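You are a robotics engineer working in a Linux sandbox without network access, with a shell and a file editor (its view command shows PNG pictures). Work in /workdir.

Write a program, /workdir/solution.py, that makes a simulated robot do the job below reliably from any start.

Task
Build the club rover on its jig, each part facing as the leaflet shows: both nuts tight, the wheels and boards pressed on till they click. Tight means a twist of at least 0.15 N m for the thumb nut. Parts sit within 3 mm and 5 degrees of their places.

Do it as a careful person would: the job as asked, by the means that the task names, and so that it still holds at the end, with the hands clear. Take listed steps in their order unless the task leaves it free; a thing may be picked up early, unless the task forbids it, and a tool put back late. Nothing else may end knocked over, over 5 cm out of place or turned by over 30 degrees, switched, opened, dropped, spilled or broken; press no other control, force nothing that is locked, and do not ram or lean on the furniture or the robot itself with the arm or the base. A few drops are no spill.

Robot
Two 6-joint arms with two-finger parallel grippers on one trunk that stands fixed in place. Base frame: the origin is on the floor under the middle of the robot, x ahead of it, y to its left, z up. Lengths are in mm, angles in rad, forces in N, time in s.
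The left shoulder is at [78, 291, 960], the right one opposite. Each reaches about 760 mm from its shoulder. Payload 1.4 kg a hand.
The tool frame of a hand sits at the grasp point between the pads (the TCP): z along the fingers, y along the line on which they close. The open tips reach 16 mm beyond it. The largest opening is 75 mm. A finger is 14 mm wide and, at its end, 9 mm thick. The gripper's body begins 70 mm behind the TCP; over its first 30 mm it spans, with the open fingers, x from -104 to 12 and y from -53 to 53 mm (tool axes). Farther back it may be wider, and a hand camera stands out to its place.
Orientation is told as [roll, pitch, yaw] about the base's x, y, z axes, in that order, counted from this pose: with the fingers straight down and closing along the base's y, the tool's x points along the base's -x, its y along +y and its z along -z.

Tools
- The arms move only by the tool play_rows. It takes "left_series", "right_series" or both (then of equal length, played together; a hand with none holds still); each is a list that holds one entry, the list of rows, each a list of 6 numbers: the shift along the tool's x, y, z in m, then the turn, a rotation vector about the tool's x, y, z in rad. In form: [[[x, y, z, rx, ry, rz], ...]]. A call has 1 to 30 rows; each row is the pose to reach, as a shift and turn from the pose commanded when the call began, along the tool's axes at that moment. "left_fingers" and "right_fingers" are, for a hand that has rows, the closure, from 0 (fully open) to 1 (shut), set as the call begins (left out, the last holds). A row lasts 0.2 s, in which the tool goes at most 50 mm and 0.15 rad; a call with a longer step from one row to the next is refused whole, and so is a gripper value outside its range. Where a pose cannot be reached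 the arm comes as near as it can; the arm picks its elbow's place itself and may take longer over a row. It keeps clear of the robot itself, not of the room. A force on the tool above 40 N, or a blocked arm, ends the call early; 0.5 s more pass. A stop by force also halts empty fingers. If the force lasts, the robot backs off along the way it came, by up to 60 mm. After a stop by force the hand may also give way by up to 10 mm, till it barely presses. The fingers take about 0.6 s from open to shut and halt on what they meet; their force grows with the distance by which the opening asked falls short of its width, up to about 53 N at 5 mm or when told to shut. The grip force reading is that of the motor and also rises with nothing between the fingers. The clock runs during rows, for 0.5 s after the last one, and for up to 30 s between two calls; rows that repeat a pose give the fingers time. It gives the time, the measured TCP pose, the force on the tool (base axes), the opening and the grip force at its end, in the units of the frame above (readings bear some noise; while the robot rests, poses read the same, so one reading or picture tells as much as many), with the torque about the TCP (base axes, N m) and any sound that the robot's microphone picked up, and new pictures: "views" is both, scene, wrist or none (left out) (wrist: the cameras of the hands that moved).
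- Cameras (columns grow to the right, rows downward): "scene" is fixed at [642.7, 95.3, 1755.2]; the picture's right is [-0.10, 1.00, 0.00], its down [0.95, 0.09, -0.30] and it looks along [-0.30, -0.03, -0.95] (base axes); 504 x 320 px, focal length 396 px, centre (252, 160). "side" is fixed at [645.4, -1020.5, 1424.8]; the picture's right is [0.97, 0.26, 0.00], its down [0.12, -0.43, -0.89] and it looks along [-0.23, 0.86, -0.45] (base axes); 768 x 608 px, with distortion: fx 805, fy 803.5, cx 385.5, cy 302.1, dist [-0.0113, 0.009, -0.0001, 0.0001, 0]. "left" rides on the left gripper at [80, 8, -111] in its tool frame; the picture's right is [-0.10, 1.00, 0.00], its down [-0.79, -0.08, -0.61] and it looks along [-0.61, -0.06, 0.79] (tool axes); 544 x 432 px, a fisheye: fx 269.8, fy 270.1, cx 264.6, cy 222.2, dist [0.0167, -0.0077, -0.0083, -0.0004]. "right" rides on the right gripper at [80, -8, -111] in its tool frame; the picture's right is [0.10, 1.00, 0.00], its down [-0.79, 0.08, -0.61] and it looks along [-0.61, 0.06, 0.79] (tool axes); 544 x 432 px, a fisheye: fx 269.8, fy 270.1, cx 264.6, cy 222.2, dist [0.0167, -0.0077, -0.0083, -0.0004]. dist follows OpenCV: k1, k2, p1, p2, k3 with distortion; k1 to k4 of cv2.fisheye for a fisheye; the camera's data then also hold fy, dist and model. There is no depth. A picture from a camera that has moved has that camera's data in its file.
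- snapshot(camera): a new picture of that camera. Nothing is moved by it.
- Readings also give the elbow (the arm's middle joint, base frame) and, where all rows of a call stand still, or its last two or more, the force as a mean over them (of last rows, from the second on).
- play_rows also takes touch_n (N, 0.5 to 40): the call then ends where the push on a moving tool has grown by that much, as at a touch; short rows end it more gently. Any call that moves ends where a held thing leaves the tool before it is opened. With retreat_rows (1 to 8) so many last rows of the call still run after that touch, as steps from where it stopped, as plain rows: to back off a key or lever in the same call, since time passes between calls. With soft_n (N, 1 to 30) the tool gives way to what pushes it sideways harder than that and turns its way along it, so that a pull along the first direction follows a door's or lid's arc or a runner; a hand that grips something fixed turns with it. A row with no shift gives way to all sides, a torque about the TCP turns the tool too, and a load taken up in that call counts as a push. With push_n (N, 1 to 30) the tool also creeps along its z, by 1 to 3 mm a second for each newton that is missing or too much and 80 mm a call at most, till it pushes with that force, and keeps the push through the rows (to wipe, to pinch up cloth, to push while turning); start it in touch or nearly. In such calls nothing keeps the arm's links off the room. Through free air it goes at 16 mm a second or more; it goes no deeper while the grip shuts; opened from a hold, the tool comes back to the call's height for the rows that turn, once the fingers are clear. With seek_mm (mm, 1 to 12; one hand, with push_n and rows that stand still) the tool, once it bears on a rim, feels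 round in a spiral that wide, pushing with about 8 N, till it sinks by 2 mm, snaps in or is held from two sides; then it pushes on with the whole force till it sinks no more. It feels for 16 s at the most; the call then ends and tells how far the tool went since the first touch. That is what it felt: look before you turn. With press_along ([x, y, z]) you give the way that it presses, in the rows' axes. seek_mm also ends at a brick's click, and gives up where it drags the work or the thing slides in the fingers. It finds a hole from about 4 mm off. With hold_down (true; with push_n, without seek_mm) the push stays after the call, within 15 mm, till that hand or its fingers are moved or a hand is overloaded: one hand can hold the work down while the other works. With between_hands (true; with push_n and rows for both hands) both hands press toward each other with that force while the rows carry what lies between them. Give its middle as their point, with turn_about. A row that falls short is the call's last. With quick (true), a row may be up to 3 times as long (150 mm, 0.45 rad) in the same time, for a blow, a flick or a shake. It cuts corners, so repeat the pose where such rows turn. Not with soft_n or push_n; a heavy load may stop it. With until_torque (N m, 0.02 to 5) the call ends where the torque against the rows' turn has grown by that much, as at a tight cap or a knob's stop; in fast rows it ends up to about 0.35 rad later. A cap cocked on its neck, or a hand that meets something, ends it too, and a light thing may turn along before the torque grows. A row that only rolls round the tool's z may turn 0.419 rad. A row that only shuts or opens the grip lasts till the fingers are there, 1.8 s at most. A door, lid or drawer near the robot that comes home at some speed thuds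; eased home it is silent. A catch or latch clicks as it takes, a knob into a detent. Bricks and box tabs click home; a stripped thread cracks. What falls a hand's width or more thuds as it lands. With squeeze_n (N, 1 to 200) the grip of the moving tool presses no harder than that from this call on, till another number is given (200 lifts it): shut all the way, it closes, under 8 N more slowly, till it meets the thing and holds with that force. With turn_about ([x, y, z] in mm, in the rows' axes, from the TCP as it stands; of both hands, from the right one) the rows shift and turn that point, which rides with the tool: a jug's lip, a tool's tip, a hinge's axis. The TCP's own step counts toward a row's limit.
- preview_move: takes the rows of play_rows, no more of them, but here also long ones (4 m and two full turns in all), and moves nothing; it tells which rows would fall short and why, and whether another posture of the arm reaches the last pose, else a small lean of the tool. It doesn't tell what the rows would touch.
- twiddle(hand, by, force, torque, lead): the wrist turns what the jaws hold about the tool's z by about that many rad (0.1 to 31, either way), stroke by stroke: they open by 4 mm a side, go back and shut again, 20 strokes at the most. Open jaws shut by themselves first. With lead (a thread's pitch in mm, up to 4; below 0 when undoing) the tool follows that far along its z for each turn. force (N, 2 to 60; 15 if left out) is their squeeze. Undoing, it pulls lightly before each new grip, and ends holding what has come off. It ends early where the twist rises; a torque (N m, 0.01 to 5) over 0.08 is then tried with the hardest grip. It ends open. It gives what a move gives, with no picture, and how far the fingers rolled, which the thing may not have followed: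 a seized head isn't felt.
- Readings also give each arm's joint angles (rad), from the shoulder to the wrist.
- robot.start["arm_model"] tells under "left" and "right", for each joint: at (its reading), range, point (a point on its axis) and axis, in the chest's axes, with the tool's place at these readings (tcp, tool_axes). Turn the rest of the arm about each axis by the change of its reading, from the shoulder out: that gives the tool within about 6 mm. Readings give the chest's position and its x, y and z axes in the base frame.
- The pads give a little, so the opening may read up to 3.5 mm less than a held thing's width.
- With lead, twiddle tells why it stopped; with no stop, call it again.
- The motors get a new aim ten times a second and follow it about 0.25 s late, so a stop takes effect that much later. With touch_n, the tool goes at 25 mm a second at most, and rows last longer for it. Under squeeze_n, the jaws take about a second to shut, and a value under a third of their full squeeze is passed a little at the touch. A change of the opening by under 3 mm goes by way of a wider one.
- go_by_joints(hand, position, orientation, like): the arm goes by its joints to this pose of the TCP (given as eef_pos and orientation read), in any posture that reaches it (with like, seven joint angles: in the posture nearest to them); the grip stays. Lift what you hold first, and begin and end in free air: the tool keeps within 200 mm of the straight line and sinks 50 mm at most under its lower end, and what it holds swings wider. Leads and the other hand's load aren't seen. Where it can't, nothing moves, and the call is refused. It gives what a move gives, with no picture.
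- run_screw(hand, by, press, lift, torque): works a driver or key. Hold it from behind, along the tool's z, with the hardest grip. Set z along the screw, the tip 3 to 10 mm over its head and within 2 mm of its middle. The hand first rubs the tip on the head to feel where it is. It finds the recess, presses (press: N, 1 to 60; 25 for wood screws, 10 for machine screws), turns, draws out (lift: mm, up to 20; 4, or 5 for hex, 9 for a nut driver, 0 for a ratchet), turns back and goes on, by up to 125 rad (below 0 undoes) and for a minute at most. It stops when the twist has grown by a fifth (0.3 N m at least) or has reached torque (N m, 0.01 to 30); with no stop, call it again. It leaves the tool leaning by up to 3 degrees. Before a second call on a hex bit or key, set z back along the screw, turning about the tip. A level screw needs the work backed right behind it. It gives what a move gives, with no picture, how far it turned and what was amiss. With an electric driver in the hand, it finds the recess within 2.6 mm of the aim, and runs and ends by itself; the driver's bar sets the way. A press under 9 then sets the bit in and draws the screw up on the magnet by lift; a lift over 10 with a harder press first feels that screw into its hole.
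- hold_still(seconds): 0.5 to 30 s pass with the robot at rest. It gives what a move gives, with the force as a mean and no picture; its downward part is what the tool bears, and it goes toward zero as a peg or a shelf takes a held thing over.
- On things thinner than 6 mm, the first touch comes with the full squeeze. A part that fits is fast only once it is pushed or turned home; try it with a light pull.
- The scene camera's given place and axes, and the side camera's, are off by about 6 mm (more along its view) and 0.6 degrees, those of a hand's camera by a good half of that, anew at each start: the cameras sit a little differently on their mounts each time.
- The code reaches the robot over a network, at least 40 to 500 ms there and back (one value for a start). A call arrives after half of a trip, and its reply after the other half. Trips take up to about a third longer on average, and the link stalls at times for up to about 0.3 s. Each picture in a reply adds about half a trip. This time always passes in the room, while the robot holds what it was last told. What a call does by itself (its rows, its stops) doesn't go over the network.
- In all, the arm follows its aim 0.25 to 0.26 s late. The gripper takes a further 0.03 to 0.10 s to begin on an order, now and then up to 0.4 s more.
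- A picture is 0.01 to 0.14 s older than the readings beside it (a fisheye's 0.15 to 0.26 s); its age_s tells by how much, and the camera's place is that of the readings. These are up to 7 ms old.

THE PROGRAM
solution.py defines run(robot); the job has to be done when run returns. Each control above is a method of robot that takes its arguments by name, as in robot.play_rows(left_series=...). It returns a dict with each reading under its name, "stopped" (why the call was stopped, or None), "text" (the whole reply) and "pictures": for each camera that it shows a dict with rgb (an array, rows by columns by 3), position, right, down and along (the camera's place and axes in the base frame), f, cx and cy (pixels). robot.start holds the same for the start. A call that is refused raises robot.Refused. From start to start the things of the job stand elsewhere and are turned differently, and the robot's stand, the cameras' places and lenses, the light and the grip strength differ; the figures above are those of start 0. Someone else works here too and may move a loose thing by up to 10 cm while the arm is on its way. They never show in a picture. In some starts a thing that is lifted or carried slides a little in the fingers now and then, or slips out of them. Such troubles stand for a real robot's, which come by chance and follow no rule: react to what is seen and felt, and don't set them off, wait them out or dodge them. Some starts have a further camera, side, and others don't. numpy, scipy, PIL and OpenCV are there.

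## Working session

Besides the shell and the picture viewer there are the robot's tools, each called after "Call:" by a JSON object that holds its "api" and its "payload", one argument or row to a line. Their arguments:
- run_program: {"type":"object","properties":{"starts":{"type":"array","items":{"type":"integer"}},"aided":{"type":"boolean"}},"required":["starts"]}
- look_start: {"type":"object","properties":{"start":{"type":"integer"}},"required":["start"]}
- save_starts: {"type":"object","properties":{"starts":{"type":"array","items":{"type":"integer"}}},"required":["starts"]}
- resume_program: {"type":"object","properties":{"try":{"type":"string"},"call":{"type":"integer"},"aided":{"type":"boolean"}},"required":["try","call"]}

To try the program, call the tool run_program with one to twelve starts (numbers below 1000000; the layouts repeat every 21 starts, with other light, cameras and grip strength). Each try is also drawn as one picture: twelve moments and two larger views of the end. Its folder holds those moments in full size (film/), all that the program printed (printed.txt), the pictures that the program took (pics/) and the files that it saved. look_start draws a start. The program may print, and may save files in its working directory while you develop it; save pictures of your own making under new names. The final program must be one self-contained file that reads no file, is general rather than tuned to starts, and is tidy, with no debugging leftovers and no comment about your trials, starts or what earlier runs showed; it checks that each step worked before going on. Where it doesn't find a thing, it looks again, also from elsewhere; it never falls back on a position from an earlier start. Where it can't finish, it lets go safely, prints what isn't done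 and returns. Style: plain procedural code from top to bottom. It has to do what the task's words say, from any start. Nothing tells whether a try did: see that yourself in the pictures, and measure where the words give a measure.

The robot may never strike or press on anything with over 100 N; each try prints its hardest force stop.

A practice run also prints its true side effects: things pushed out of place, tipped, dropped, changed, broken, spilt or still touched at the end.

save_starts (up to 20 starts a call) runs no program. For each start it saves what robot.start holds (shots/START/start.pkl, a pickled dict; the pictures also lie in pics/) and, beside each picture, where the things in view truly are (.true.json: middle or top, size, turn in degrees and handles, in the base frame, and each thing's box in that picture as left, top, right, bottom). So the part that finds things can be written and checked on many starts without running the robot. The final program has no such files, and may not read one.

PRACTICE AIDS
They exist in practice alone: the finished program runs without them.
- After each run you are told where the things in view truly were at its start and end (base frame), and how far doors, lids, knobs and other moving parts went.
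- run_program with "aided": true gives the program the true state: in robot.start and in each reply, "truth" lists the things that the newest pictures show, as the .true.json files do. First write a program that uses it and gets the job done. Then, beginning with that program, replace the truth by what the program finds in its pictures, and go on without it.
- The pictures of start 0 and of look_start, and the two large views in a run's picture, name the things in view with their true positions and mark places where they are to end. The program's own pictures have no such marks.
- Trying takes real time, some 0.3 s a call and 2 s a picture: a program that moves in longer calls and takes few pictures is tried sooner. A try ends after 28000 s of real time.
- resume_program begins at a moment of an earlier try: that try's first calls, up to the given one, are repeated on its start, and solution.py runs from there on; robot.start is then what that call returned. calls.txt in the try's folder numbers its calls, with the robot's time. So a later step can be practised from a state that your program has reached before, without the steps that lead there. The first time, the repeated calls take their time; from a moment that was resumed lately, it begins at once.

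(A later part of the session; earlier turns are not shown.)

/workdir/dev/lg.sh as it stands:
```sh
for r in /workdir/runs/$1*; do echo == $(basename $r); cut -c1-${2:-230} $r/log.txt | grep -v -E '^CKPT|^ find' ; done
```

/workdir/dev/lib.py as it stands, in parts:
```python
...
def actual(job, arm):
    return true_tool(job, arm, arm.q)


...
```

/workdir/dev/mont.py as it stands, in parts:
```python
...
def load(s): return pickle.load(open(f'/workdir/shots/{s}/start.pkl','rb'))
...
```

```bash
cd /workdir; bash dev/lg.sh 051_start258 330 | cut -c1-330 | sed -n 1,200p
```

```text
== 051_start258
leaflet [ 40. 180.] 2 3.59 0.35
 closely battery holder [-252. -175.  757.] [  0.58   2.19 127.17]
## battery holder left 32.0 cY t23@-178 cX t30@90 2.6 t 100.6
 refit 0.58 [1.   0.57 1.83] True [ 0.2  0.1 -0.2  0.1  0.9  0.7] close [0.6 0.1 0.7] gap 31.1 32.0
 grip 0.56 226 [-2.1  0.3  0.7  0.3 -0.8 -0.8]
 watch 370 0.0 [-0.8 -0.3 -0.5] grip 0.47 454 [-1.8  0.3  1.5 -0.1  0.2 -0.2]
  hover [ 1 -1] [-0.1 -1.9 -7.2] level [ 4.2 -4.4  3.8] end [ 3.7 -4.2  3.6  0.3  0.9  0.1] False
 grip 0.47 452 [ 1.  -0.5 -0.3 -0.4 -0.   0.2]
  hover [-1 -1] [ 0.   0.4 -1.4] level [-0.4 -1.3  1.5] end [ 1.  -0.4 -1.2  0.4 -0.6 -0.2] True
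  push 2.0 [ 1.9 -0.6 -1.8]
 END 0.6 [-0.4  0.3  0.8] chassis [-0.1 -0.3 -0. ] []
## left motor left 18.8 cX t30@90 cX t30@90 2.4 t 155.0
 refit 0.55 [0.98 0.6  2.01] True [ 0.1 -0.1 -0.1  0.   0.   0.2] close [-0.  -0.3  0.3] gap 17.5 18.8
 grip 0.54 150 [ 0.8 -1.2  1.   0.9  0.3  1.7]
 watch 370 0.1 [-0.8 -0.3 -0.5] grip 0.56 311 [-0.6  0.1  0.4  0.2 -0.1  0.1]
  hover [-1  1] [ 0.4 -0.3 -1.3] level [ 0.7  0.5 -2.6] end [ 1.5  0.2 -2.8  0.3 -0.7 -0.4] True
  push 2.0 [ 1.3 -0.2 -3.3]
 END 0.58 [-1.4  0.7  2.8] chassis [ 0.  -0.2 -0.2] []
## right motor right 18.8 cX t0@75 cX t0@128 1.5 t 189.0
 refit 0.39 [ 1.  0. -2.] True [ 0.1  0.   0.  -0.   0.   0.1]the right motor is not where it was; trying again
 closely right motor [157. -75. 760.] [0.11 0.67 7.48]
 closely right motor [113. -43. 760.] [0.58 1.98 1.44]
## right motor right 18.8 cX t0@23 cX t0@128 1.7 t 253.2
 refit 0.52 [1.   0.55 2.22] True [ 0.   0.1  0.1 -0.   0.   0.1] close [-0.9 -0.5  0.2] gap 17.4 18.8
 grip 0.46 211 [ 2.1 -0.  -1.1  0.7  5.8 -0.5]
 watch 370 0.1 [-0.2  0.9 -0.3] grip 0.4 328 [-0.2 -2.8 -2.7 -0.1  1.   0.1]
  hover [1 1] [ 1.1 -0.1 -2.3] level [-0.2  1.7  3.3] end [-1.7  0.3  3.  -0.9  0.9 -0.3] False
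 grip 0.34 354 [ 1.3  2.4  0.8  0.2 -0.4  0. ]
  hover [1 1] [ 0.  -0.3  0.7] level [-0.2  4.6  6.6] end [-1.8  4.1  6.7 -0.4  0.5 -0.2] False
 grip 0.33 364 [-0.6  0.2  1.   0.2 -0.3 -0.1]
  hover [1 1] [-0.6  0.3  1.3] level [ 3.5  4.6 -0. ] end [ 1.5  2.8  0.7 -0.6  0.9  0.1] True
  push 2.0 [1.  1.6 0.7]
 END 0.44 [2.2 1.5 5.7] chassis [ 0.1  0.  -0.4] []
 closely right motor [ 53.  45. 787.] [0.45 2.27 1.07]
 closely right motor [ 53.  45. 787.] [0.44 2.3  1.16]
## right motor right 18.8 cX t10@84 cX t15@89 1.8 t 334.8
 refit 0.5 [1.   0.51 2.42] True [ 0.2  0.1 -0.4 -0.2 -1.6 -0. ] close [-0.7 -1.  -0. ] gap 17.5 18.8
 grip 0.46 194 [ 4.5  0.1 -2.5 -0.7  0.1  0.1]
 grip 0.46 193 [ 0.1  0.  -0.2 -0.3 -0.3  0. ]
  hover [-1  1] [ 1.2 -0.4 -0.6] level [ 0.6  2.6 -0.1] end [ 1.2  2.2 -0.3 -0.3 -0.2 -0.2] True
  push 2.0 [ 1.4  2.1 -0.2]
 END 0.52 [-3.8  1.1  4.3] chassis [-0.2 -0.3  0.4] []
 closely right motor [ 54.  47. 782.] [0.45 2.32 1.12]
 closely right motor [ 52.  48. 784.] [0.43 2.29 1.23]
## right motor right 22.0 cX t19@95 LOOSE 4.5 4.7 t 388.2
 refit 0.45 [1.   0.48 2.47] True [ 0.2  0.1  0.3 -1.5 -1.3  0.3] close [-0.7 -0.8  1.1] gap 18.9 22.0
 grip 0.47 189 [ 3.1  0.5 -1.6 -1.6 -1.7  0.5]
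 grip 0.53 193 [-0.1  0.1  0.4  0.5 -0.5 -0.4]
 closely right motor [134. -85. 761.] [0.55 1.94 1.23]
## right motor right 18.8 cX t0@-6 cX t0@-0 1.6 t 434.0
 refit 0.52 [1.   0.55 2.2 ] True [-0.1  0.2 -0.1  0.  -0.  -0.2] close [ 0.   0.5 -0.8] gap 17.6 18.8
 grip 0.5 218 [ 1.8  0.4  1.2 -0.1  4.  -0.2]
 watch 370 0.1 [-0.2  0.9 -0.3] grip 0.41 337 [-0.4 -2.7 -2.2 -0.3  1.4 -0.1]
  hover [-1  1] [-0.6  0.1 -1.1] level [-0.8  1.9  1. ] end [-0.6  1.6  0.6 -0.4 -0.6 -0.1] True
  push 2.0 [0.2 0.  0.1]
 END 0.48 [-1.3  1.2  0.6] chassis [-0.4 -0.3  0.3] []
## clamp left 22 cY t50@-180 cY t74@36 6.1 t 470.1
 refit 0.48 [1.   0.4  2.64] True [ 0.1 -0.2  0.3  0.5 -0.2 -0.2] close [ 0.5 -0.5 -3. ] gap 20.9 22
## over to 22 cY t91@-144 cY t35@-180
 grip 0.72 23 [-0.2  0.   0.1 -0.   0.5  0.2]
 [anew 0.0 0.0 0 [-0.  0.  0. -0.  0. -0.]] offered 0.46 121 [ 1.9 -0.3  0.1 -0.7  0.8 -0.1]
 [anew 0.0 0.0 0 [ 0.  0.  0. -0. -0. -0.]] offered 0.51 119 [-0.6 -0.2  0.2 -0.3  0.  -0.1]
 close [ 0.6  0.1 -0.9] gap 20.6 22
 [anew 0.0 0.0 0 [ 0.  0.  0.  0.  0. -0.]] grip 0.49 108 [-0.9  0.2 -0.2  0.1 -0.3 -0.1]
 grip 0.58 108 [ 0.2  0.1 -0.4  0.1  0.1 -0.3]
 watch 310 0.1 [ 0.2  0.8 -0.5] grip 0.57 196 [-0.9 -0.2 -0.  -0.3  0.   0.2]
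  hover [-0.4 -0.3 14.6 -0.2  0.2  0.2]  [1.1 0.7 1.9]  True
  push 2.0 [ 1.1 -0.1 -2.5]
 END 0.63 [-0.9  0.5  1.2] chassis [-0.2 -0.2  0.3] []
 closely left thumb nut [-377.   12.  746.] [0.56 1.72 1.11]
 closely left thumb nut [-377.   14.  746.] [0.65 1.99 1.34]
## left thumb nut left 24.0 cY t53@135 LOOSE 0.6 8.8 t 569.5
 refit 0.68 [0.72 0.64 1.52] True [-0.   0.4 -0.  -0.  -0.   0.7] >> 268 ['stopped in row 2 (left hand): the force on the tool passed its limit at 40 N (the readings are from after the stop); the commanded pose is now the mea'] the left arm was stopped: stopped in row 2 (left hand): the force on the tool passed its limit at 40 N
 closely left thumb nut [-377.   15.  746.] [0.72 2.14 1.47]
## left thumb nut left 24.0 cY t53@130 LOOSE -0.1 10.1 t 598.4
 refit 0.59 [0.66 0.54 0.53] True [ 1.4 -1.6  1.4  0.3 -1.2 -2.9] >> 282 ['stopped in row 4 (left hand): the force on the tool passed its limit at 40 N (the readings are from after the stop); the commanded pose is now the mea'] the left arm was stopped: stopped in row 4 (left hand): the force on the tool passed its limit at 40 N
 closely left thumb nut [-378.   14.  746.] [0.74 2.18 1.45]
## left thumb nut left 24.0 cY t53@140 LOOSE 0.1 9.9 t 625.8
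 refit 0.61 [0.59 0.46 0.57] True [ 0.  -0.2  0.1 -0.   0.  -1.1] >> 297 ['stopped in row 1 (left hand): the force on the tool passed its limit at 40 N (the readings are from after the stop); the commanded pose is now the mea'] the left arm was stopped: stopped in row 1 (left hand): the force on the tool passed its limit at 40 N
 closely left thumb nut [-378.   14.  746.] [0.75 1.54 1.36]
## left thumb nut left 24.0 cY t53@138 LOOSE 0.8 8.3 t 653.1
 refit 0.65 [0.72 0.28 0.43] True [-0.1  0.1 -0.1  0.  -0.  -0.8]the left thumb nut is not where it was; trying again
 closely left thumb nut [-376.   11.  747.] [0.73 1.96 1.44]
## left thumb nut left 24.0 cY t54@135 LOOSE 0.1 9.2 t 676.6
 refit 0.63 [0.63 0.51 0.73] True [-0.  -0.2  0.   0.  -0.  -1.6] >> 321 ['stopped in row 5 (left hand): the force on the tool passed its limit at 40 N (the readings are from after the stop); the commanded pose is now the mea'] the left arm was stopped: stopped in row 5 (left hand): the force on the tool passed its limit at 40 N
 closely left thumb nut [-377.   14.  746.] [0.69 1.94 1.36]
## left thumb nut left 24.0 cY t54@136 LOOSE -0.0 9.2 t 704.5
 refit 0.62 [0.65 0.54 0.14] True [-0.1 -0.1 -0.   0.  -0.  -1.5] >> 335 ['stopped in row 6 (left hand): the force on the tool passed its limit at 40 N (the readings are from after the stop); the commanded pose is now the mea'] the left arm was stopped: stopped in row 6 (left hand): the force on the tool passed its limit at 40 N
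 closely left thumb nut [-377.   14.  746.] [0.72 2.05 1.64]
## left thumb nut left 24.0 cY t53@135 LOOSE -0.3 9.5 t 731.3
 refit 0.61 [0.55 0.43 1.77] True [ 0.1 -0.1  0.1 -0.   0.  -0.1] >> 349 ['stopped in row 7 (left hand): the force on the tool passed its limit at 40 N (the readings are from after the stop); the commanded pose is now the mea'] the left arm was stopped: stopped in row 7 (left hand): the force on the tool passed its limit at 40 N
GAVE UP the left thumb nut could not be built in
 closely right thumb nut [-176.   -6.  756.] [0.76 2.29 1.33]
## right thumb nut left 22.7 cX t35@120 cX t35@90 1.9 t 770.2
 refit 0.74 [1.   0.69 1.44] True [ 0.2 -0.2  0.2  0.  -0.  -0.2] close [ 0.6  0.5 -1. ] gap 21.3 22.7
 grip 0.56 65 [ 0.  -0.   0.8  0.   1.9 -0.1]
 watch 370 0.2 [-0.7 -0.5 -0.5] grip 0.49 141 [-0.7 -0.1  0.4  0.  -0.8 -0.1]
  hover [-0.4 -1.2  5.3 -0.4  0.1  0. ]  [-0.2 -1.4  3.3]  True
  push 2.0 [-0.6 -0.8  0.8]
 END 0.59 [4.3 0.3 2.8] chassis [-0.1 -0.5 -0. ] []
## tighten right cY t15@-144 144 t 818.3
 [138 0.08 g21.3 z-4.3] [138 0.02 g21.4 z-2.3] [138 0.11 g21.4 z-0.4] [138 0.09 g21.2 z-1.5] [138 0.05 g21.7 z-3.3] [138 0.03 g21.2 z-0.0] [138 0.08 g21.7 z-0.7] [138 0.11 g21.5 z0.9] [138 0.13 g21.2 z-0.7] [138 0.11 g21.8 z0.2] [138 0.05 g21.2 z-0.3] [138 0.10 g21.7 z-0.4] [138 0.06 g21.4 z0.7] [138 0.09 g21.1 z-1.0] [138 0.10 
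 watch 370 0.0 [ 0.3  0.8 -0.5] END 0.59 [-1.3  0.5  1.4] chassis [-0.1 -0.3  0.3] []
## left wheel left 16 cX t52@90 cX t45@90 6.8 t 1021.3
 refit 0.73 [0.95 0.8  1.64] True [-0.1  0.1  0.   1.1  0.1 -0.6] close [ 0.5  0.2 -1.8] gap 15.6 16
 grip 0.58 86 [-1.6 -0.5 -0.7  0.6  0.7 -1.3]
 watch 370 0.3 [-0.8  0.1 -0.5] grip 0.6 162 [-0.2  0.5  0.7 -0.1  0.2 -0.3]
  hover [-10.2   0.1  -1.3   0.    0.1  -0.1]  [-1.8  1.   0. ]  True
  push 2.0 [1.1 1.7 0.8]  push 3.5 [2.5 2.  1.6]  push 5.0 [4.1 1.8 1.1]  push 7.0 [5.5 2.6 2.4]
 grip 0.52 155 [-0.  -0.2 -0.4 -0.5  0.6 -0.1]
 END 0.74 [3.4 1.7 1.2] chassis [ 0.6 -0.2 -0.5] []
## left wheel left 56 cY t30@89 cY t30@89 1.8 t 1071.7
 refit 0.8 [0.8  0.8  2.23] True [-0.1  0.1 -0.3  1.  -0.  -0.5] close [-0.2 -0.5 -3.3] gap 54.3 56
 >> 493 ['heard: snap']   push 2.0 [ 1.8  2.1 -0.7] snap
 END 0.79 [0.4 1.1 1.5] chassis [ 0.2 -0.3 -0.3] ['snap']
## sonar right 21.0 cY t10@173 LIFT 0.8 t 1096.8
 refit 0.6 [0.88 0.59 2.18] True [ 0.1  0.   0.3  0.  -0.  -0.1] close [-0.9 -0.6  0.5] gap 19.7 21.0
 grip 0.53 157 [ 1.5  0.7 -0.7 -0.3  1.1  0.2]
 grip 0.52 153 [ 1.5 -0.1 -1.7 -0.2  0.9 -0. ]
## right wheel right 56 cY t26@-162 cY t38@-133 1.5 t 1130.1
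 refit 0.63 [0.93 0.57 1.72] True [-0.1 -0.   0.3 -0.9  0.3 -0.2] close [-0.8  0.7 -0.5] gap 53.3 56
 grip 0.58 205 [-0.5  0.6  0.  -0.9  0.9 -0.5]
 watch 310 0.6 [ 0.1  0.8 -0.5] grip 0.58 250 [-0.3 -0.6  0.2 -0.3 -0.2 -0. ]
  hover [ 9.6  0.1 -0.3 -0.1 -0.1  0.2]  [4.1 0.  0. ]  [ 1.8 -0.  -0.8]  True
 >> 531 ['heard: snap']   push 2.0 [-2.  -1.  -0.5] snap
 END 0.59 [0.5 1.3 0.7] chassis [-0.1 -0.1 -0.1] ['snap']
 closely controller [ 177. -163.  757.] [0.55 2.59 2.78]
## controller right 43.9 cY t16@107 cX t0@31 2.4 t 1182.0
 refit 0.57 [1.   0.61 1.92] True [ 0.   0.1 -0.  -0.  -0.3  0.1] close [-0.9 -0.9  1. ] gap 42.9 43.9
 grip 0.67 174 [ 2.   0.5  0.3 -0.2 -0.6  0.3]
 watch 370 0.0 [ 0.7  0.5 -0.5] grip 0.55 391 [ 0.9 -0.6  0.3 -0.3 -0.3 -0.1]
  hover [-0.7 -0.3  9.4  0.2  0.3 -0.1]  [-0.9  2.1  3.9]  [-0.8  0.2  3.4]  [-0.7  2.2  3.3]  [-1.5 -0.5  3.5]  [-0.3  2.2  3.5]  [-2.1 -0.5  3.6]  False
 grip 0.57 383 [-1.1  0.6  0.1 -0.  -0.1 -0.1]
  hover [ 0.2  0.5  5.9 -0.3 -0.3  0.1]  [0.4 0.5 3.9]  [-1.  -0.7  1.5]  [-0.5  0.8 -0.5]  True
 >> 570 ['heard: snap']   push 2.0 [-1.   0.1 -2. ] snap
 END 0.62 [0.6 0.2 0.5] chassis [-0.4  0.3 -0.3] ['snap']
## line sensor right 28.7 cX t10@114 cX t10@-120 5.2 t 1239.8
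 refit 0.6 [1.   0.67 2.06] True [-0.   0.1  0.1 -0.  -0.   0.1] close [ 1.  -0.6  0.1] gap 27.9 28.7
 grip 0.42 208 [-0.7  0.5 -0.6 -0.2 -0.6 -0.1]
 closely line sensor [145. -33. 764.] [0.64 2.68 2.91]
## line sensor left 28.7 cX t10@60 cY t10@179 1.0 t 1287.2
 refit 0.63 [1.   0.7  2.13] True [ 0.1 -0.1 -0.2  0.   0.   0.1] close [-0.4  1.1 -0.7] gap 27.7 28.7
 grip 0.59 206 [ 0.2 -0.6 -0.3 -0.4 -0.2  1.1]
 watch 370 0.2 [-0.4 -0.8 -0.5] grip 0.41 414 [-0.1 -0.4  0.4 -0.3 -0.3  0.1]
  hover [-0.5  0.6  5.6  0.1  0.1  0.1]  [ 0.1 -1.1 -0.8]  True
 >> 611 ['heard: snap']   push 2.0 [ 0.3  0.  -1.5] snap
 END 0.39 [-0.   0.4  0.7] chassis [-0.2 -0.  -0.3] ['snap']
 closely sonar [ 110. -114.  758.] [0.46 2.26 1.27]
## sonar right 21.0 cY t25@-179 cX t34@150 7.3 t 1339.8
 refit 0.47 [1.   0.53 1.9 ] True [ 0.   0.1  0.   0.  -0.  -0.2] close [-1.2 -0.5  0.2] gap 19.5 21.0
## over to 13.4 cY t64@20 cY t5@1
 grip 0.55 205 [ 1.2  0.8  0.6 -0.4 -0.6  0.7]
 offered 0.5 90 [ 1.6 -0.9  2.5  1.3 -0.4  0.3]
 offered 0.52 87 [ 2.9  1.9  0.   0.1 -0.5 -0.4]
 close [-0.8  0.3 -0.9] gap 11.7 13.4
 grip 0.54 82 [-1.3 -0.8 -2.1  0.4  0.6 -1.3]
 grip 0.52 84 [ 1.8  0.5 -2.9 -0.1  1.   0.5]
 watch 310 0.0 [-0.6 -0.6 -0.5] grip 0.49 296 [ 1.6  0.  -1.9 -0.1 -0.3 -0.1]
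  hover [-0.5  0.4  7.7  0.   0.1 -0.1]  [-0.8  0.4  4.8]  True
  push 4.0 [-1.7  0.1  3.6]  push 7.5 [-2.4  0.1  1.2]  push 10.5 [-2.2  0.2  0.8]  push 13.0 [-0.2 -0.2 -0.5]
 grip 0.45 286 [-0.6  0.1  0.  -0.1  0.2  0.1]
 grip 0.44 293 [-0.3  0.   0.6 -0.4 -0.6  0. ]
  hover [-0.4  1.4 11.8  0.3  0.2 -0. ]  [-0.5 -0.5  3.3]  True
  push 4.0 [ 0.3 -0.9  2.2]  push 7.5 [-2.  -1.3  0.6]  push 10.5 [-1.6 -1.4 -0.2]  push 13.0 [-1.7 -0.9 -0.5]
 grip 0.44 285 [ 0.2  0.  -0.5  0.1  0.7  0. ]
 grip 0.42 296 [-0.1 -0.   0.2 -0.2 -0.3  0. ]
  hover [-1.3  2.1 10.4  0.2  0.3  0.2]  [-2.2  0.6  2.5]  True
  push 4.0 [-2.4  0.3  1.5]  push 7.5 [-2.3  0.4  0.6]  push 10.5 [-3.2  0.2  0. ]  push 13.0 [-3.2 -0.3 -1.2]
 grip 0.47 286 [ 0.1  0.1 -0.4 -0.1  0.1  0. ]
 grip 0.43 295 [-0.2 -0.1  0.5  0.2  0.1 -0.1]
  hover [ 0.3 -0.8  7.8 -0.1  0.1 -0.1]  [-0.4 -2.2  4.1]  True
  push 4.0 [-2.1 -2.3  3.7]  push 7.5 [-0.9 -1.9  2.1]  push 10.5 [-0.3 -1.9  1.8]  push 13.0 [-0.8 -3.2  0.5]
 grip 0.44 292 [ 0.2  0.1 -0.3 -0.2 -0.1  0.2]
 grip 0.45 292 [-0.1 -0.   0.3 -0.2 -0.2 -0.1]
  hover [ 0.   3.  11.2  0.4  0.4 -0. ]  [ 1.5 -0.2  3.5]  True
  push 4.0 [ 1.7 -0.2  2.5]  push 7.5 [0.3 0.1 1.7]  push 10.5 [ 1.3 -0.2  0.6]  push 13.0 [-0.1 -0.5  0.2]
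 grip 0.43 287 [ 0.1 -0.1 -0.3  0.3  0.3  0. ]
 grip 0.44 297 [ 0.  -0.   0.   0.1 -0.4  0.1]
  hover [-0.2 -0.6  9.6 -0.1 -0.3  0.1]  [0.5 0.2 4.2]  True
  push 4.0 [0.4 0.6 3.1]  push 7.5 [-1.3  0.1  2.4]  push 10.5 [-1.3  0.1  1.4]  push 13.0 [-1.4 -0.5  0.5]
 grip 0.46 287 [ 0.1  0.1  0.  -0.4  0.2 -0. ]
 grip 0.44 296 [-0.2 -0.   0.4  0.1  0.1 -0.1]
  hover [-2.   0.   9.7  0.2 -0.   0.1]  [-2.1 -0.5  4.2]  True
  push 4.0 [-3.1 -0.5  3.1]  push 7.5 [-3.6 -1.2  1.7]  push 10.5 [-4.8 -1.5  1.1]  push 13.0 [-4.2 -1.5  0.6]
 grip 0.45 295 [ 0.2  0.1 -0.4 -0.   0.2  0.1]
 grip 0.42 293 [-0.2 -0.1  0.2  0.2 -0.3 -0.1]
  hover [ 1.3 -2.1  7.4 -0.3  0.4 -0.2]  [ 2.  -1.9  4.5]  True
  push 4.0 [ 2.2 -2.1  3.5]  push 7.5 [ 1.8 -2.5  2.4]  push 10.5 [ 1.  -2.8  1.4]  push 13.0 [ 0.6 -2.9  1. ]
 grip 0.44 292 [ 0.2  0.1 -0.4 -0.2 -0.3 -0.1]
the sonar does not go in; trying again
 closely sonar [ -1. -62. 840.] [0.5  2.64 1.28]
## sonar right 45.1 cX t60@95 cX t5@-88 1.8 t 1590.0
 refit 0.45 [0.56 0.32 0.47] True [ 0.1 -0.3 -0.5 -1.4  2.4 -1.3] close [0.1 1.3 1.2] gap 43.3 45.1
 >> 787 ['heard: pop']  grip 0.36 218 [-2.8  0.6  3.  -1.3 -0.2  2.3]
 watch 310 0.1 [ 0.7  0.5 -0.5] grip 0.39 540 [ 0.7 -0.9  1.2  0.5 -0.5  0.4]
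  hover [ 0.7 -0.2  8.4  0.4  0.1  0. ]  [-0.5  0.9  6. ]  True
  push 4.0 [-0.3  0.7  4.9] pop  push 7.5 [-0.4 -1.2  2.6] pop >> 795 ['heard: snap']   push 10.5 [-0.6  1.   0.4] pop snap
 END 0.41 [0.7 0.9 0.4] chassis [1.5 0.7 0.7] ['pop', 'snap']
DONE [('battery ', np.True_), ('left mot', np.True_), ('right mo', np.True_), ('clamp', np.True_), ('left thu', False), ('right th', np.True_), ('left whe', True), ('right wh', True), ('controll', True), ('line sen', True), ('sonar', True)] t 1648.6
```

```bash
cd /workdir/dev/src; cat a_geom.py | sed -n 1,201p; cat e_calib.py | sed -n 1,110p
```

```text
"""Builds the club rover on its jig.

Lengths are in mm. Poses are 4 x 4 matrices in the jig frame unless said otherwise: its origin lies on the
floor under the middle of the chassis, x runs along the wheels' axle, y toward the leaflet and z up.
"""
import time
from contextlib import suppress
from functools import lru_cache
from types import SimpleNamespace as Record

import cv2
import numpy as np
from scipy.ndimage import gaussian_filter
from scipy.spatial import ConvexHull
from scipy.spatial.transform import Rotation

HANDS = ("left", "right")
OTHER = {"left": "right", "right": "left"}
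EYE = np.eye(4)
UP = np.array([0, 0, 1.0])


class Trouble(Exception):
    """A step did not work out as planned."""


# ---------------------------------------------------------------- poses

def shift(*xyz):
    pose = np.eye(4)
    pose[:3, 3] = np.ravel(xyz)
    return pose


def turn(axis, angle):
    """Pose (or stack of poses) turned about a coordinate axis."""
    angle = np.asarray(angle, float)
    pose = np.zeros(angle.shape + (4, 4))
    i, j = (axis + 1) % 3, (axis + 2) % 3
    pose[..., axis, axis] = pose[..., 3, 3] = 1
    pose[..., i, i] = pose[..., j, j] = np.cos(angle)
    pose[..., j, i] = np.sin(angle)
    pose[..., i, j] = -np.sin(angle)
    return pose


def pose_of(axes, place):
    pose = shift(place)
    pose[:3, :3] = axes
    return pose


def inverse(pose):
    back = np.zeros_like(pose)
    back[..., :3, :3] = np.swapaxes(pose[..., :3, :3], -1, -2)
    back[..., :3, 3] = -(back[..., :3, :3] @ pose[..., :3, 3:])[..., 0]
    back[..., 3, 3] = 1
    return back


def from_step(step):
    """Pose from a shift and a rotation vector."""
    return pose_of(Rotation.from_rotvec(step[3:]).as_matrix(), step[:3])


def to_step(pose):
    return np.concatenate([pose[..., :3, 3], Rotation.from_matrix(pose[..., :3, :3]).as_rotvec()], -1)


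def carry(pose, points):
    """Points moved by a pose, or by each of a stack of poses."""
    if pose.ndim == 2:
        return points @ pose[:3, :3].T + pose[:3, 3]
    return points @ np.swapaxes(pose[..., :3, :3], -1, -2) + pose[..., None, :3, 3]


def norm(vectors):
    return np.linalg.norm(vectors, axis=-1)


def unit(vector):
    return vector / (norm(vector)[..., None] + 1e-12)


def apart(a, b):
    """Distance and angle (degrees) between two poses."""
    step = to_step(inverse(a) @ b)
    return norm(step[..., :3]), np.degrees(norm(step[..., 3:]))


# ---------------------------------------------------------------- the arms' geometry (robot's base frame)

ARM_FOOT = {"left": np.array([60.0, 300, 960]), "right": np.array([60.0, -300, 960])}
SHOULDER, UPPER_ARM, FOREARM, WRIST, HAND = 20.0, 264.0, (245.0, 0, 60.0), 74.0, (44.0, 0, 166.3)
JOINT_LOW = np.array([-2.5, -1.535, 0.035, -1.535, -1.535, -2.059])
JOINT_HIGH = np.array([2.5, 2.059, 3.054, 1.535, 1.535, 2.059])
FINGERS_DOWN = np.diag([-1.0, 1, -1])


def link_poses(hand, q):
    """Upper arm, forearm, both wrist links and tool at these joint angles."""
    upper = shift(ARM_FOOT[hand]) @ turn(2, q[..., 0]) @ shift(SHOULDER, 0, 0) @ turn(1, q[..., 1])
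    fore = upper @ shift(0, 0, UPPER_ARM) @ turn(1, q[..., 2] - np.pi / 2)
    wrist = fore @ shift(FOREARM) @ turn(1, q[..., 3] + np.pi / 2)
    flange = wrist @ shift(0, 0, WRIST) @ turn(0, q[..., 4])
    return upper, fore, wrist, flange, flange @ turn(2, q[..., 5]) @ shift(HAND)


def tool_pose(hand, q):
    return link_poses(hand, q)[-1]


def joint_angles(hand, tool):
    """Joint angles for tool poses, and the room left to the nearest limit (negative: out of reach)."""
    x, z = tool[..., :3, 0], tool[..., :3, 2]
    centre = tool[..., :3, 3] - HAND[0] * x - HAND[2] * z - ARM_FOOT[hand]
    swing = np.arctan2(centre[..., 1], centre[..., 0])
    cos, sin = np.cos(swing), np.sin(swing)
    pitch = np.arctan2(-z[..., 2], z[..., 0] * cos + z[..., 1] * sin)
    lean = np.arcsin(np.clip(z[..., 0] * sin - z[..., 1] * cos, -1, 1))
    out = np.hypot(centre[..., 0], centre[..., 1]) - SHOULDER - WRIST * np.cos(pitch)
    up = centre[..., 2] + WRIST * np.sin(pitch)
    span, fore = np.hypot(out, up), np.hypot(FOREARM[0], FOREARM[2])
    bend = np.arccos(np.clip((span ** 2 - UPPER_ARM ** 2 - fore ** 2) / (2 * UPPER_ARM * fore), -1, 1))
    shoulder = np.arctan2(out, up) - np.arctan2(fore * np.sin(bend), UPPER_ARM + fore * np.cos(bend))
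    elbow = bend + np.arctan2(FOREARM[2], FOREARM[0])
    level = np.stack([-np.sin(pitch) * cos, -np.sin(pitch) * sin, -np.cos(pitch)], -1)
    roll = np.arctan2((np.cross(level, x) * z).sum(-1), (level * x).sum(-1))
    q = np.stack([swing, shoulder, elbow, pitch - shoulder - elbow + np.pi / 2, lean, roll], -1)
    room = np.minimum(q - JOINT_LOW, JOINT_HIGH - q).min(-1)
    return q, np.minimum(room, (UPPER_ARM + fore - span) / 100)


def read_pose(reply, hand):
    axes = Rotation.from_euler("xyz", reply[hand + "_orientation"]).as_matrix() @ FINGERS_DOWN
    return pose_of(axes, reply[hand + "_eef_pos"])


# ---------------------------------------------------------------- cameras

def camera_pose(picture):
    u, _, v = np.linalg.svd(np.array([picture["right"], picture["down"], picture["along"]]).T)
    return pose_of(u @ v, picture["position"])


def project(view, points):
    """Pixels of points given in the camera's axes."""
    x, y, z = points[..., 0], points[..., 1], points[..., 2]
    if view.fisheye:
        radius = np.hypot(x, y) + 1e-9
        angle = np.arctan2(radius, z)
        scale = angle * np.polyval(view.bend, np.minimum(angle * angle, 1.9)) / radius
    else:
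        z = np.maximum(z, 1)
        scale = np.polyval(view.bend, np.minimum((x * x + y * y) / (z * z), 1)) / z
    return np.stack([x * scale, y * scale], -1) * view.focal + view.centre


def rays(view, pixels):
    """Unit rays through pixels, in the camera's axes."""
    flat = (pixels - view.centre) / view.focal
    radius = norm(flat)[..., None] + 1e-9
    angle = radius
    for _ in range(4):
        angle = radius / np.polyval(view.bend, np.minimum(angle * angle, 1.9))
    if not view.fisheye:
        angle = np.arctan(angle)
    return np.concatenate([flat / radius * np.sin(angle), np.cos(angle)], -1)


def in_picture(view, pixels):
    inside = ((pixels > 3) & (pixels < np.array(view.rgb.shape[1::-1]) - 4)).all(-1)
    return inside & (norm(pixels - view.centre) < view.focal[0]) if view.fisheye else inside


def sample(image, pixels):
    """Values of an image at a 2-D array of pixels."""
    return cv2.remap(image, pixels.astype(np.float32), None, cv2.INTER_LINEAR, borderMode=cv2.BORDER_REPLICATE)


def pixel_grid(view, pitch):
    rows, columns = view.rgb.shape[:2]
    grid = np.mgrid[pitch // 2:columns:pitch, pitch // 2:rows:pitch].reshape(2, -1).T
    return grid[in_picture(view, grid)]


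def new_view(picture, pose):
    """A picture with its lens and the pose of its camera."""
    fisheye = picture.get("model") == "fisheye"
    k = list(picture["dist"]) if picture.get("dist") is not None else [0] * 5
    view = Record(rgb=picture["rgb"], pose=pose, fisheye=fisheye, near=[], hand=None,
                  bend=k[3::-1] + [1] if fisheye else [k[4], k[1], k[0], 1],
                  focal=np.array([picture["f"], picture.get("fy") or picture["f"]]),
                  centre=np.array([picture["cx"], picture["cy"]]) - 0.5)
    set_gain(view, np.ones(3))
    return view


def set_gain(view, gain):
    view.gain = np.float32(gain)
    view.image = cv2.GaussianBlur(view.rgb * view.gain, (0, 0), 0.6)


# ---------------------------------------------------------------- where the hands truly are
#
# The readings miss the true pose by degrees. For each arm a Kalman filter learns the errors from the poses at which
# its camera sees the bench: stand (6), joint zeros (6), sag (3), camera mount (6) and a local remainder (6).

STAND, ZEROS, SAG, MOUNT, LOCAL = slice(0, 6), slice(6, 12), slice(12, 15), slice(15, 21), slice(21, 27)
LOCAL_DOUBT = np.array([0.8] * 3 + [0.0025] * 3)
FIRST_DOUBT = np.r_[12, 12, 4, 0.01, 0.015, 0.02, [0.035] * 6, [0.015] * 3, [2.5] * 3, [0.006] * 3, LOCAL_DOUBT]
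SURPRISE_DOUBT = np.r_[np.zeros(LOCAL.start), [3] * 3, [0.015] * 3]
SIGHT_DOUBT = np.array([0.15] * 3 + [0.0006] * 3)


def stand_pose(job, arm, errors):
    foot = shift(ARM_FOOT[arm.hand])
    return inverse(job.jig) @ foot @ from_step(errors[STAND]) @ inverse(foot)


def joint_errors(q, errors):
    upper, fore = np.sin(q[..., 1]), np.sin(q[..., 1] + q[..., 2] - 0.24)
    hand = np.sin(q[..., 1:4].sum(-1))
    sag = np.zeros(q.shape)
    sag[..., 1:4] = np.stack([0.6 * upper + 0.4 * fore, fore + 0.5 * hand, hand], -1) * errors[SAG]
    return errors[ZEROS] + sag


def true_tool(job, arm, q, errors=None):
    """Where the tool is when the joints read q."""
    errors = arm.errors if errors is None else errors
    return stand_pose(job, arm, errors) @ tool_pose(arm.hand, q + joint_errors(q, errors)) @ from_step(errors[LOCAL])


def solve(job, arm, tools):
    """The joint readings at which the tool truly is at these poses, and the room left to the limits."""
    wanted = inverse(stand_pose(job, arm, arm.errors)) @ tools @ inverse(from_step(arm.errors[LOCAL]))
    true_q, room = joint_angles(arm.hand, wanted)
    q = true_q - joint_errors(true_q - joint_errors(true_q, arm.errors), arm.errors)
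    return q, np.minimum(room, joint_angles(arm.hand, tool_pose(arm.hand, q))[1] - (q[..., 2] < 0.3))


def mount_pose(arm, errors=None):
    return arm.mount @ from_step((arm.errors if errors is None else errors)[MOUNT])


def expected_camera(job, arm):
    """The camera's pose by the filter, and how each error would move it."""
    def camera(errors):
        return true_tool(job, arm, arm.q, errors) @ mount_pose(arm, errors)
    sizes = FIRST_DOUBT / 100
    pose = camera(arm.errors)
    return pose, (to_step(inverse(pose) @ np.array([camera(arm.errors + step) for step in np.diag(sizes)])) / sizes[:, None]).T


def learn(arm, slopes, surprise, noise):
    gain = arm.doubt @ slopes.T @ np.linalg.inv(slopes @ arm.doubt @ slopes.T + noise)
    arm.errors = arm.errors + gain @ surprise
    arm.doubt = arm.doubt - gain @ slopes @ arm.doubt


def forget_locally(arm):
    """The local remainder fades as the arm moves on."""
    keep = np.ones(len(FIRST_DOUBT))
    keep[LOCAL] = 0.9 * np.exp(-norm(arm.q - arm.q_seen) / 0.4)
    arm.errors, arm.q_seen = arm.errors * keep, arm.q
    arm.doubt = arm.doubt * np.outer(keep, keep) + np.diag((1.00002 - keep ** 2) * FIRST_DOUBT ** 2)


def painted_points(view, scene, pitch):
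    """Points of the first model of a scene as a grid of pixels sees them, with their paints and pixels."""
    pixels = pixel_grid(view, pitch)
    ways = rays(view, pixels)
    depth, paint, thing, _ = cast(scene + view.near, view.pose, ways)
    seen = thing == 0
    return carry(view.pose, ways[seen] * depth[seen, None]), paint[seen], pixels[seen]


def colour_match(view, points, paint, poses):
    """How well painted points match the picture at each pose of a stack."""
    pixels = project(view, carry(inverse(view.pose) @ poses, points))
    return np.where(in_picture(view, pixels), likeness(tone(sample(view.image, pixels)), paint), 0.4).mean(-1)


def balance_colours(view, scene):
    """Evens out the camera's exposure and cast by the green mat, or by whatever else is known."""
    _, paint, pixels = painted_points(view, scene, 9)
    seen = view.rgb[pixels[:, 1], pixels[:, 0]] + 1.0
    ratio = COLOURS[paint] / seen
    on_mat = (paint == PAINT_INDEX["mat"]) & (seen[:, 1] > 1.1 * seen[:, 0]) & (seen[:, 1] > seen[:, 2])
    if on_mat.sum() > 30:
        set_gain(view, np.median(ratio[on_mat], 0))
    elif len(ratio) > 30:
        set_gain(view, view.gain * np.median(ratio[:, 1]) / view.gain[1])


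def find_jig(picture):
    """The jig's pose in the base frame from the fixed camera overhead, and how well it matches."""
    view = new_view(picture, camera_pose(picture))
    set_gain(view, 125 / view.rgb.mean((0, 1)) ** 0.5 / view.rgb.mean() ** 0.5)
    floor = np.mgrid[-420:421:28, -200:201:20].reshape(2, -1).T
    floor = np.r_[floor, np.mgrid[-50:51:12, -80:81:14].reshape(2, -1).T, np.mgrid[225:300:14, -70:91:20].reshape(2, -1).T]
    ways = np.c_[floor, np.full(len(floor), -5000)]
    depth, paint, _, _ = cast([(SETTING, EYE)], shift(0, 0, MAT + 5000), unit(ways))
    points = unit(ways) * depth[:, None] + (0, 0, MAT + 5000)
    best, spans = np.array([480.0, 30, -np.pi / 2]), np.array([160, 260, 1.3])
    for counts in ((9, 14, 19), (7, 7, 7), (7, 7, 7)):
        tried = best + np.stack(np.meshgrid(*[np.linspace(-1, 1, n) for n in counts]), -1).reshape(-1, 3) * spans
        poses = turn(2, tried[:, 2])
        poses[:, :2, 3] = tried[:, :2]
        chosen = colour_match(view, points, paint, poses).argmax()
```

```bash
cd /workdir/dev; export OMP_NUM_THREADS=1 OPENBLAS_NUM_THREADS=1; cat tr.py; python3 - <<'E'
from ex import *
T=pickle.load(open('/workdir/runs/051_start258/trace.pkl','rb'))
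for t in T:
    if 258<=t.n<=352 and t.hand=='left':
        print(t.n,t.who[:28].ljust(28),t.rows,'act',t.actual[:3,3].round(1),'cmd',t.cmd[:3,3].round(1),'q',t.q.round(2),'aim2',t.aim[2].round(2),'F',t.w[:3].round(0))
E
```

```text
from ex import *
T=pickle.load(open(f'/workdir/runs/{sys.argv[1]}/trace.pkl','rb')); a,b=int(sys.argv[2]),int(sys.argv[3]); ref=None
for e in T:
    if a<=e.n<=b:
        if ref is None or ref.hand!=e.hand or apart(ref.actual,e.actual)[0]>90: ref=e; print('ref',e.hand,e.actual[:3,3].round(1),show(e.actual))
        print(e.n,f'{e.t:.0f}',e.who[:34].ljust(34),'at',rel(e.actual,ref.actual),'free',(e.free-e.actual)[:3,3].round(1),'cmd',(e.cmd-e.actual)[:3,3].round(1),'g',e.gap,'F',e.w[:3].round(0))
259 travel<look_from<view_of     7 act [-320.3   29.7  844.4] cmd [-319.2   32.1  847. ] q [-0.22  1.23  0.68  0.23 -0.17 -0.09] aim2 0.68 F [ 2. -3. -0.]
261 travel<look_from<view_of     7 act [-415.8  -95.1  896.1] cmd [-416.3  -93.8  901.8] q [0.15 1.12 0.67 0.45 0.54 0.46] aim2 0.65 F [-13.   9.   1.]
263 travel<travel_to<pick        7 act [-352.3  -11.5  788.2] cmd [-351.7  -11.6  782.7] q [-0.12  1.2   0.95 -0.02 -0.08 -0.09] aim2 0.94 F [-1.  0.  1.]
265 creep<close_on<pick          4 act [-363.7    1.5  770. ] cmd [-363.     0.7  766.7] q [-0.13  1.36  0.71  0.07 -0.1  -0.1 ] aim2 0.69 F [ 6. -9.  2.]
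266 creep<hover<close_on         4 act [-380.3   21.1  797.5] cmd [-370.6    8.   758.4] q [-0.13  1.45  0.48  0.11 -0.1  -0.11] aim2 0.4 F [ 3. -4.  4.]
267 creep<hover<close_on         7 act [-374.9   11.   766.9] cmd [-367.3    3.4  747.3] q [-0.12  1.5   0.45  0.17 -0.1  -0.11] aim2 0.37 F [ 19. -24.   7.]
268 creep<hover<close_on         3 act [-370.1    6.8  747.1] cmd [-370.1    6.8  747.1] q [-0.12  1.52  0.47  0.16 -0.1  -0.11] aim2 0.47 F [-8. 11. -5.]
269 stay<recover<set_back        2 act [-374.6   12.1  763.3] cmd [-370.1    6.8  747.1] q [-0.12  1.51  0.44  0.16 -0.1  -0.11] aim2 0.47 F [-9. 12. -1.]
271 creep<draw_back<recover      5 act [-363.    -1.4  764.1] cmd [-359.8   -2.7  762. ] q [-0.13  1.36  0.73  0.05 -0.1  -0.11] aim2 0.76 F [  7. -10.   3.]
272 creep<draw_back<recover      5 act [-359.9   -3.3  774.1] cmd [-360.    -1.6  782.4] q [-0.13  1.31  0.79  0.04 -0.1  -0.11] aim2 0.79 F [ 2. -3. -1.]
274 travel<look_from<view_of     5 act [-390.7  -30.3  847.2] cmd [-392.7  -30.8  854.8] q [-0.06  1.17  0.78  0.17 -0.05 -0.  ] aim2 0.78 F [-4.  7. -1.]
276 travel<look_from<view_of     5 act [-323.1   36.3  849.9] cmd [-319.2   34.9  847.1] q [-0.22  1.27  0.59  0.25 -0.18 -0.09] aim2 0.63 F [-9. 16. -0.]
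278 travel<travel_to<pick        6 act [-353.4  -14.   773. ] cmd [-355.6  -14.1  780.3] q [-0.1   1.24  0.91  0.   -0.01 -0.15] aim2 0.93 F [-11.  15.  -4.]
280 creep<close_on<pick          4 act [-366.2   -3.4  774.8] cmd [-367.8   -3.4  773.7] q [-0.07  1.34  0.71  0.08  0.07 -0.14] aim2 0.69 F [ 8. -9.  1.]
281 creep<hover<close_on         5 act [-388.4   23.9  814. ] cmd [-374.4    5.3  762.6] q [-0.07  1.48  0.38  0.15  0.07 -0.14] aim2 0.37 F [ 7. -9.  6.]
282 creep<hover<close_on         10 act [-376.5   11.8  768.2] cmd [-376.5   11.8  768.2] q [-0.07  1.5   0.46  0.15  0.08 -0.15] aim2 0.46 F [  8. -10.   1.]
283 stay<recover<set_back        2 act [-376.7   11.9  769.2] cmd [-376.5   11.8  768.2] q [-0.07  1.5   0.44  0.16  0.08 -0.15] aim2 0.46 F [-0.  1. -2.]
285 creep<draw_back<recover      5 act [-361.    -7.7  761.2] cmd [-362.4   -7.8  766.1] q [-0.07  1.34  0.77  0.05  0.09 -0.14] aim2 0.79 F [-10.  13.  -3.]
286 creep<draw_back<recover      5 act [-362.8   -6.3  779.9] cmd [-364.8   -5.2  789.7] q [-0.07  1.3   0.8   0.04  0.09 -0.14] aim2 0.81 F [-5.  5. -1.]
288 travel<look_from<view_of     5 act [-391.5  -30.5  844.3] cmd [-394.   -31.5  854.3] q [-0.05  1.18  0.78  0.16 -0.03  0.  ] aim2 0.77 F [-3.  3. -1.]
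290 travel<look_from<view_of     5 act [-320.6   33.1  852.1] cmd [-320.5   34.2  846.6] q [-0.22  1.22  0.67  0.22 -0.17 -0.09] aim2 0.63 F [ 4. -7. -0.]
292 travel<travel_to<pick        6 act [-348.4   -9.7  777.3] cmd [-350.4   -9.8  781. ] q [-0.14  1.24  0.92  0.01 -0.17 -0.32] aim2 0.93 F [-9. 12. -4.]
294 creep<close_on<pick          4 act [-366.9    2.   774.8] cmd [-365.     0.5  770.9] q [-0.12  1.36  0.7   0.08 -0.16 -0.31] aim2 0.72 F [ 7. -9.  2.]
295 creep<hover<close_on         5 act [-381.3   20.5  793.5] cmd [-372.2    7.5  759.7] q [-0.12  1.46  0.46  0.13 -0.15 -0.3 ] aim2 0.45 F [  9. -12.   5.]
296 creep<hover<close_on         7 act [-371.5    9.3  761.2] cmd [-367.9    1.6  746.1] q [-0.12  1.49  0.46  0.18 -0.14 -0.3 ] aim2 0.45 F [ 1. -1. -1.]
297 creep<hover<close_on         3 act [-369.8    4.7  745.7] cmd [-369.8    4.7  745.7] q [-0.12  1.52  0.46  0.19 -0.15 -0.3 ] aim2 0.46 F [-8.  9. -4.]
298 stay<recover<set_back        2 act [-372.9    7.8  759.6] cmd [-369.8    4.7  745.7] q [-0.12  1.49  0.48  0.17 -0.15 -0.3 ] aim2 0.46 F [-3.  4. -1.]
300 creep<draw_back<recover      5 act [-356.5   -8.8  756.3] cmd [-357.4   -8.2  758.4] q [-0.12  1.33  0.79  0.06 -0.15 -0.3 ] aim2 0.79 F [-13.  17.  -6.]
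301 creep<draw_back<recover      5 act [-357.9   -7.   773.5] cmd [-359.4   -5.1  780.6] q [-0.12  1.3   0.79  0.08 -0.15 -0.3 ] aim2 0.79 F [-3.  5. -1.]
303 travel<look_from<view_of     5 act [-378.3  -35.1  845. ] cmd [-381.3  -34.   854.3] q [-0.11  1.15  0.82  0.19 -0.29 -0.2 ] aim2 0.8 F [ 1. -1. -2.]
305 travel<look_from<view_of     9 act [-363.8  -12.9  853.9] cmd [-364.3  -14.5  850.1] q [-0.02  1.22  0.65  0.29  0.41  0.34] aim2 0.63 F [-1.  1.  1.]
307 travel<travel_to<pick        7 act [-348.3  -14.4  777.4] cmd [-350.   -12.6  782.5] q [-0.14  1.22  0.94 -0.01 -0.15 -0.08] aim2 0.94 F [-12.  15.  -5.]
309 stay<recover<set_back        2 act [-349.8  -16.   777.9] cmd [-351.3  -13.8  783.4] q [-0.14  1.22  0.94 -0.01 -0.14 -0.07] aim2 0.94 F [ 1. -1. -1.]
310 creep<draw_back<recover      5 act [-338.1  -28.6  787.7] cmd [-339.   -25.6  793. ] q [-0.14  1.12  1.11 -0.07 -0.15 -0.08] aim2 1.1 F [-10.  14.  -4.]
311 creep<draw_back<recover      5 act [-338.4  -26.4  803. ] cmd [-338.8  -24.8  809. ] q [-0.15  1.09  1.1  -0.04 -0.15 -0.08] aim2 1.09 F [-11.  12.  -5.]
313 travel<look_from<view_of     7 act [-326.7   19.9  827.9] cmd [-329.6   22.1  833.1] q [-0.1   1.27  0.65  0.25  0.34  0.28] aim2 0.63 F [ 10. -12.   0.]
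315 travel<look_from<view_of     7 act [-319.5   27.7  840.2] cmd [-318.6   31.1  847.8] q [-0.22  1.22  0.7   0.21 -0.16 -0.09] aim2 0.69 F [-3.  5.  0.]
317 travel<travel_to<pick        5 act [-348.7  -10.9  776.1] cmd [-352.   -10.5  782.7] q [-0.14  1.23  0.94 -0.03 -0.11 -0.06] aim2 0.93 F [-8. 10. -3.]
319 creep<close_on<pick          4 act [-366.3    1.1  775.6] cmd [-366.4    0.9  774.4] q [-0.12  1.35  0.71  0.06 -0.08 -0.03] aim2 0.69 F [  7. -10.   1.]
320 creep<hover<close_on         5 act [-385.    23.7  806.9] cmd [-373.1    8.6  763.7] q [-0.12  1.47  0.41  0.14 -0.06 -0.03] aim2 0.4 F [  8. -10.   4.]
321 creep<hover<close_on         9 act [-372.8   11.6  760.3] cmd [-372.8   11.6  760.3] q [-0.12  1.51  0.45  0.15 -0.07 -0.03] aim2 0.45 F [-7. 10. -5.]
322 stay<recover<set_back        2 act [-373.9   13.4  764.4] cmd [-372.8   11.6  760.3] q [-0.12  1.51  0.44  0.15 -0.07 -0.03] aim2 0.45 F [-8. 11. -2.]
324 creep<draw_back<recover      5 act [-359.6   -3.1  762.5] cmd [-361.4   -2.   769.9] q [-0.12  1.34  0.77  0.03 -0.07 -0.03] aim2 0.79 F [-14.  18.  -6.]
325 creep<draw_back<recover      5 act [-365.3   -0.7  789.7] cmd [-363.9    0.9  794.6] q [-0.12  1.29  0.79  0.02 -0.06 -0.03] aim2 0.8 F [-6.  7. -5.]
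327 travel<look_from<view_of     5 act [-393.1  -29.7  851.2] cmd [-393.4  -30.8  854.5] q [-0.06  1.18  0.75  0.19 -0.04 -0.  ] aim2 0.76 F [ 13. -14.  -0.]
329 travel<look_from<view_of     5 act [-320.4   35.3  850. ] cmd [-319.9   34.8  846.7] q [-0.22  1.24  0.65  0.22 -0.16 -0.09] aim2 0.63 F [-0. -0. -2.]
331 travel<travel_to<pick        6 act [-348.8  -10.9  775.7] cmd [-350.9  -11.   781.9] q [-0.14  1.24  0.93 -0.02 -0.13 -0.07] aim2 0.93 F [-2.  5. -1.]
333 creep<close_on<pick          4 act [-364.3    1.   776.9] cmd [-365.     0.1  773.2] q [-0.12  1.34  0.71  0.08 -0.09 -0.04] aim2 0.7 F [ 13. -15.   4.]
334 creep<hover<close_on         5 act [-379.2   18.3  790.2] cmd [-372.5    7.5  761.5] q [-0.12  1.46  0.47  0.12 -0.09 -0.05] aim2 0.41 F [ 11. -15.   5.]
335 creep<hover<close_on         6 act [-372.5   10.7  760.9] cmd [-372.5   10.7  760.9] q [-0.12  1.5   0.46  0.16 -0.09 -0.04] aim2 0.46 F [-5.  7. -3.]
336 stay<recover<set_back        2 act [-373.8   12.2  764.1] cmd [-372.5   10.7  760.9] q [-0.12  1.51  0.43  0.17 -0.08 -0.04] aim2 0.46 F [-7.  9. -2.]
338 creep<draw_back<recover      5 act [-359.8   -4.2  760.8] cmd [-362.3   -0.7  772.4] q [-0.12  1.35  0.76  0.05 -0.08 -0.04] aim2 0.76 F [-12.  16.  -4.]
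339 creep<draw_back<recover      5 act [-364.3    1.6  795.7] cmd [-364.1    2.7  798.3] q [-0.12  1.28  0.79  0.03 -0.08 -0.04] aim2 0.78 F [-8. 11. -3.]
341 travel<look_from<view_of     5 act [-391.1  -30.4  848. ] cmd [-393.5  -31.2  854.3] q [-0.05  1.17  0.78  0.17 -0.04 -0.  ] aim2 0.77 F [ 0.  1. -1.]
343 travel<look_from<view_of     5 act [-320.4   36.   848.2] cmd [-319.9   34.4  846.6] q [-0.22  1.26  0.61  0.25 -0.17 -0.09] aim2 0.63 F [ 3. -5. -0.]
345 travel<travel_to<pick        6 act [-349.9  -11.3  775.2] cmd [-351.4  -11.2  781.8] q [-0.14  1.24  0.91 -0.   -0.11 -0.05] aim2 0.92 F [-2.  4. -1.]
347 creep<close_on<pick          4 act [-362.9    2.   774.5] cmd [-364.4    0.8  773.4] q [-0.13  1.35  0.71  0.07 -0.1  -0.04] aim2 0.7 F [ 4. -4.  1.]
348 creep<hover<close_on         5 act [-379.8   21.2  795.1] cmd [-372.6    8.   762.8] q [-0.13  1.46  0.46  0.12 -0.1  -0.04] aim2 0.38 F [ 7. -9.  4.]
349 creep<hover<close_on         7 act [-371.1   11.1  758.3] cmd [-371.1   11.1  758.3] q [-0.13  1.5   0.48  0.14 -0.09 -0.04] aim2 0.48 F [-9. 14. -5.]
350 stay<recover<set_back        2 act [-371.    11.4  764.7] cmd [-371.1   11.1  758.3] q [-0.13  1.48  0.49  0.14 -0.09 -0.04] aim2 0.48 F [-9. 11. -3.]
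352 creep<draw_back<recover      5 act [-357.    -5.6  761.3] cmd [-356.6   -4.9  763.3] q [-0.13  1.34  0.77  0.06 -0.09 -0.04] aim2 0.77 F [-9. 10. -3.]
```

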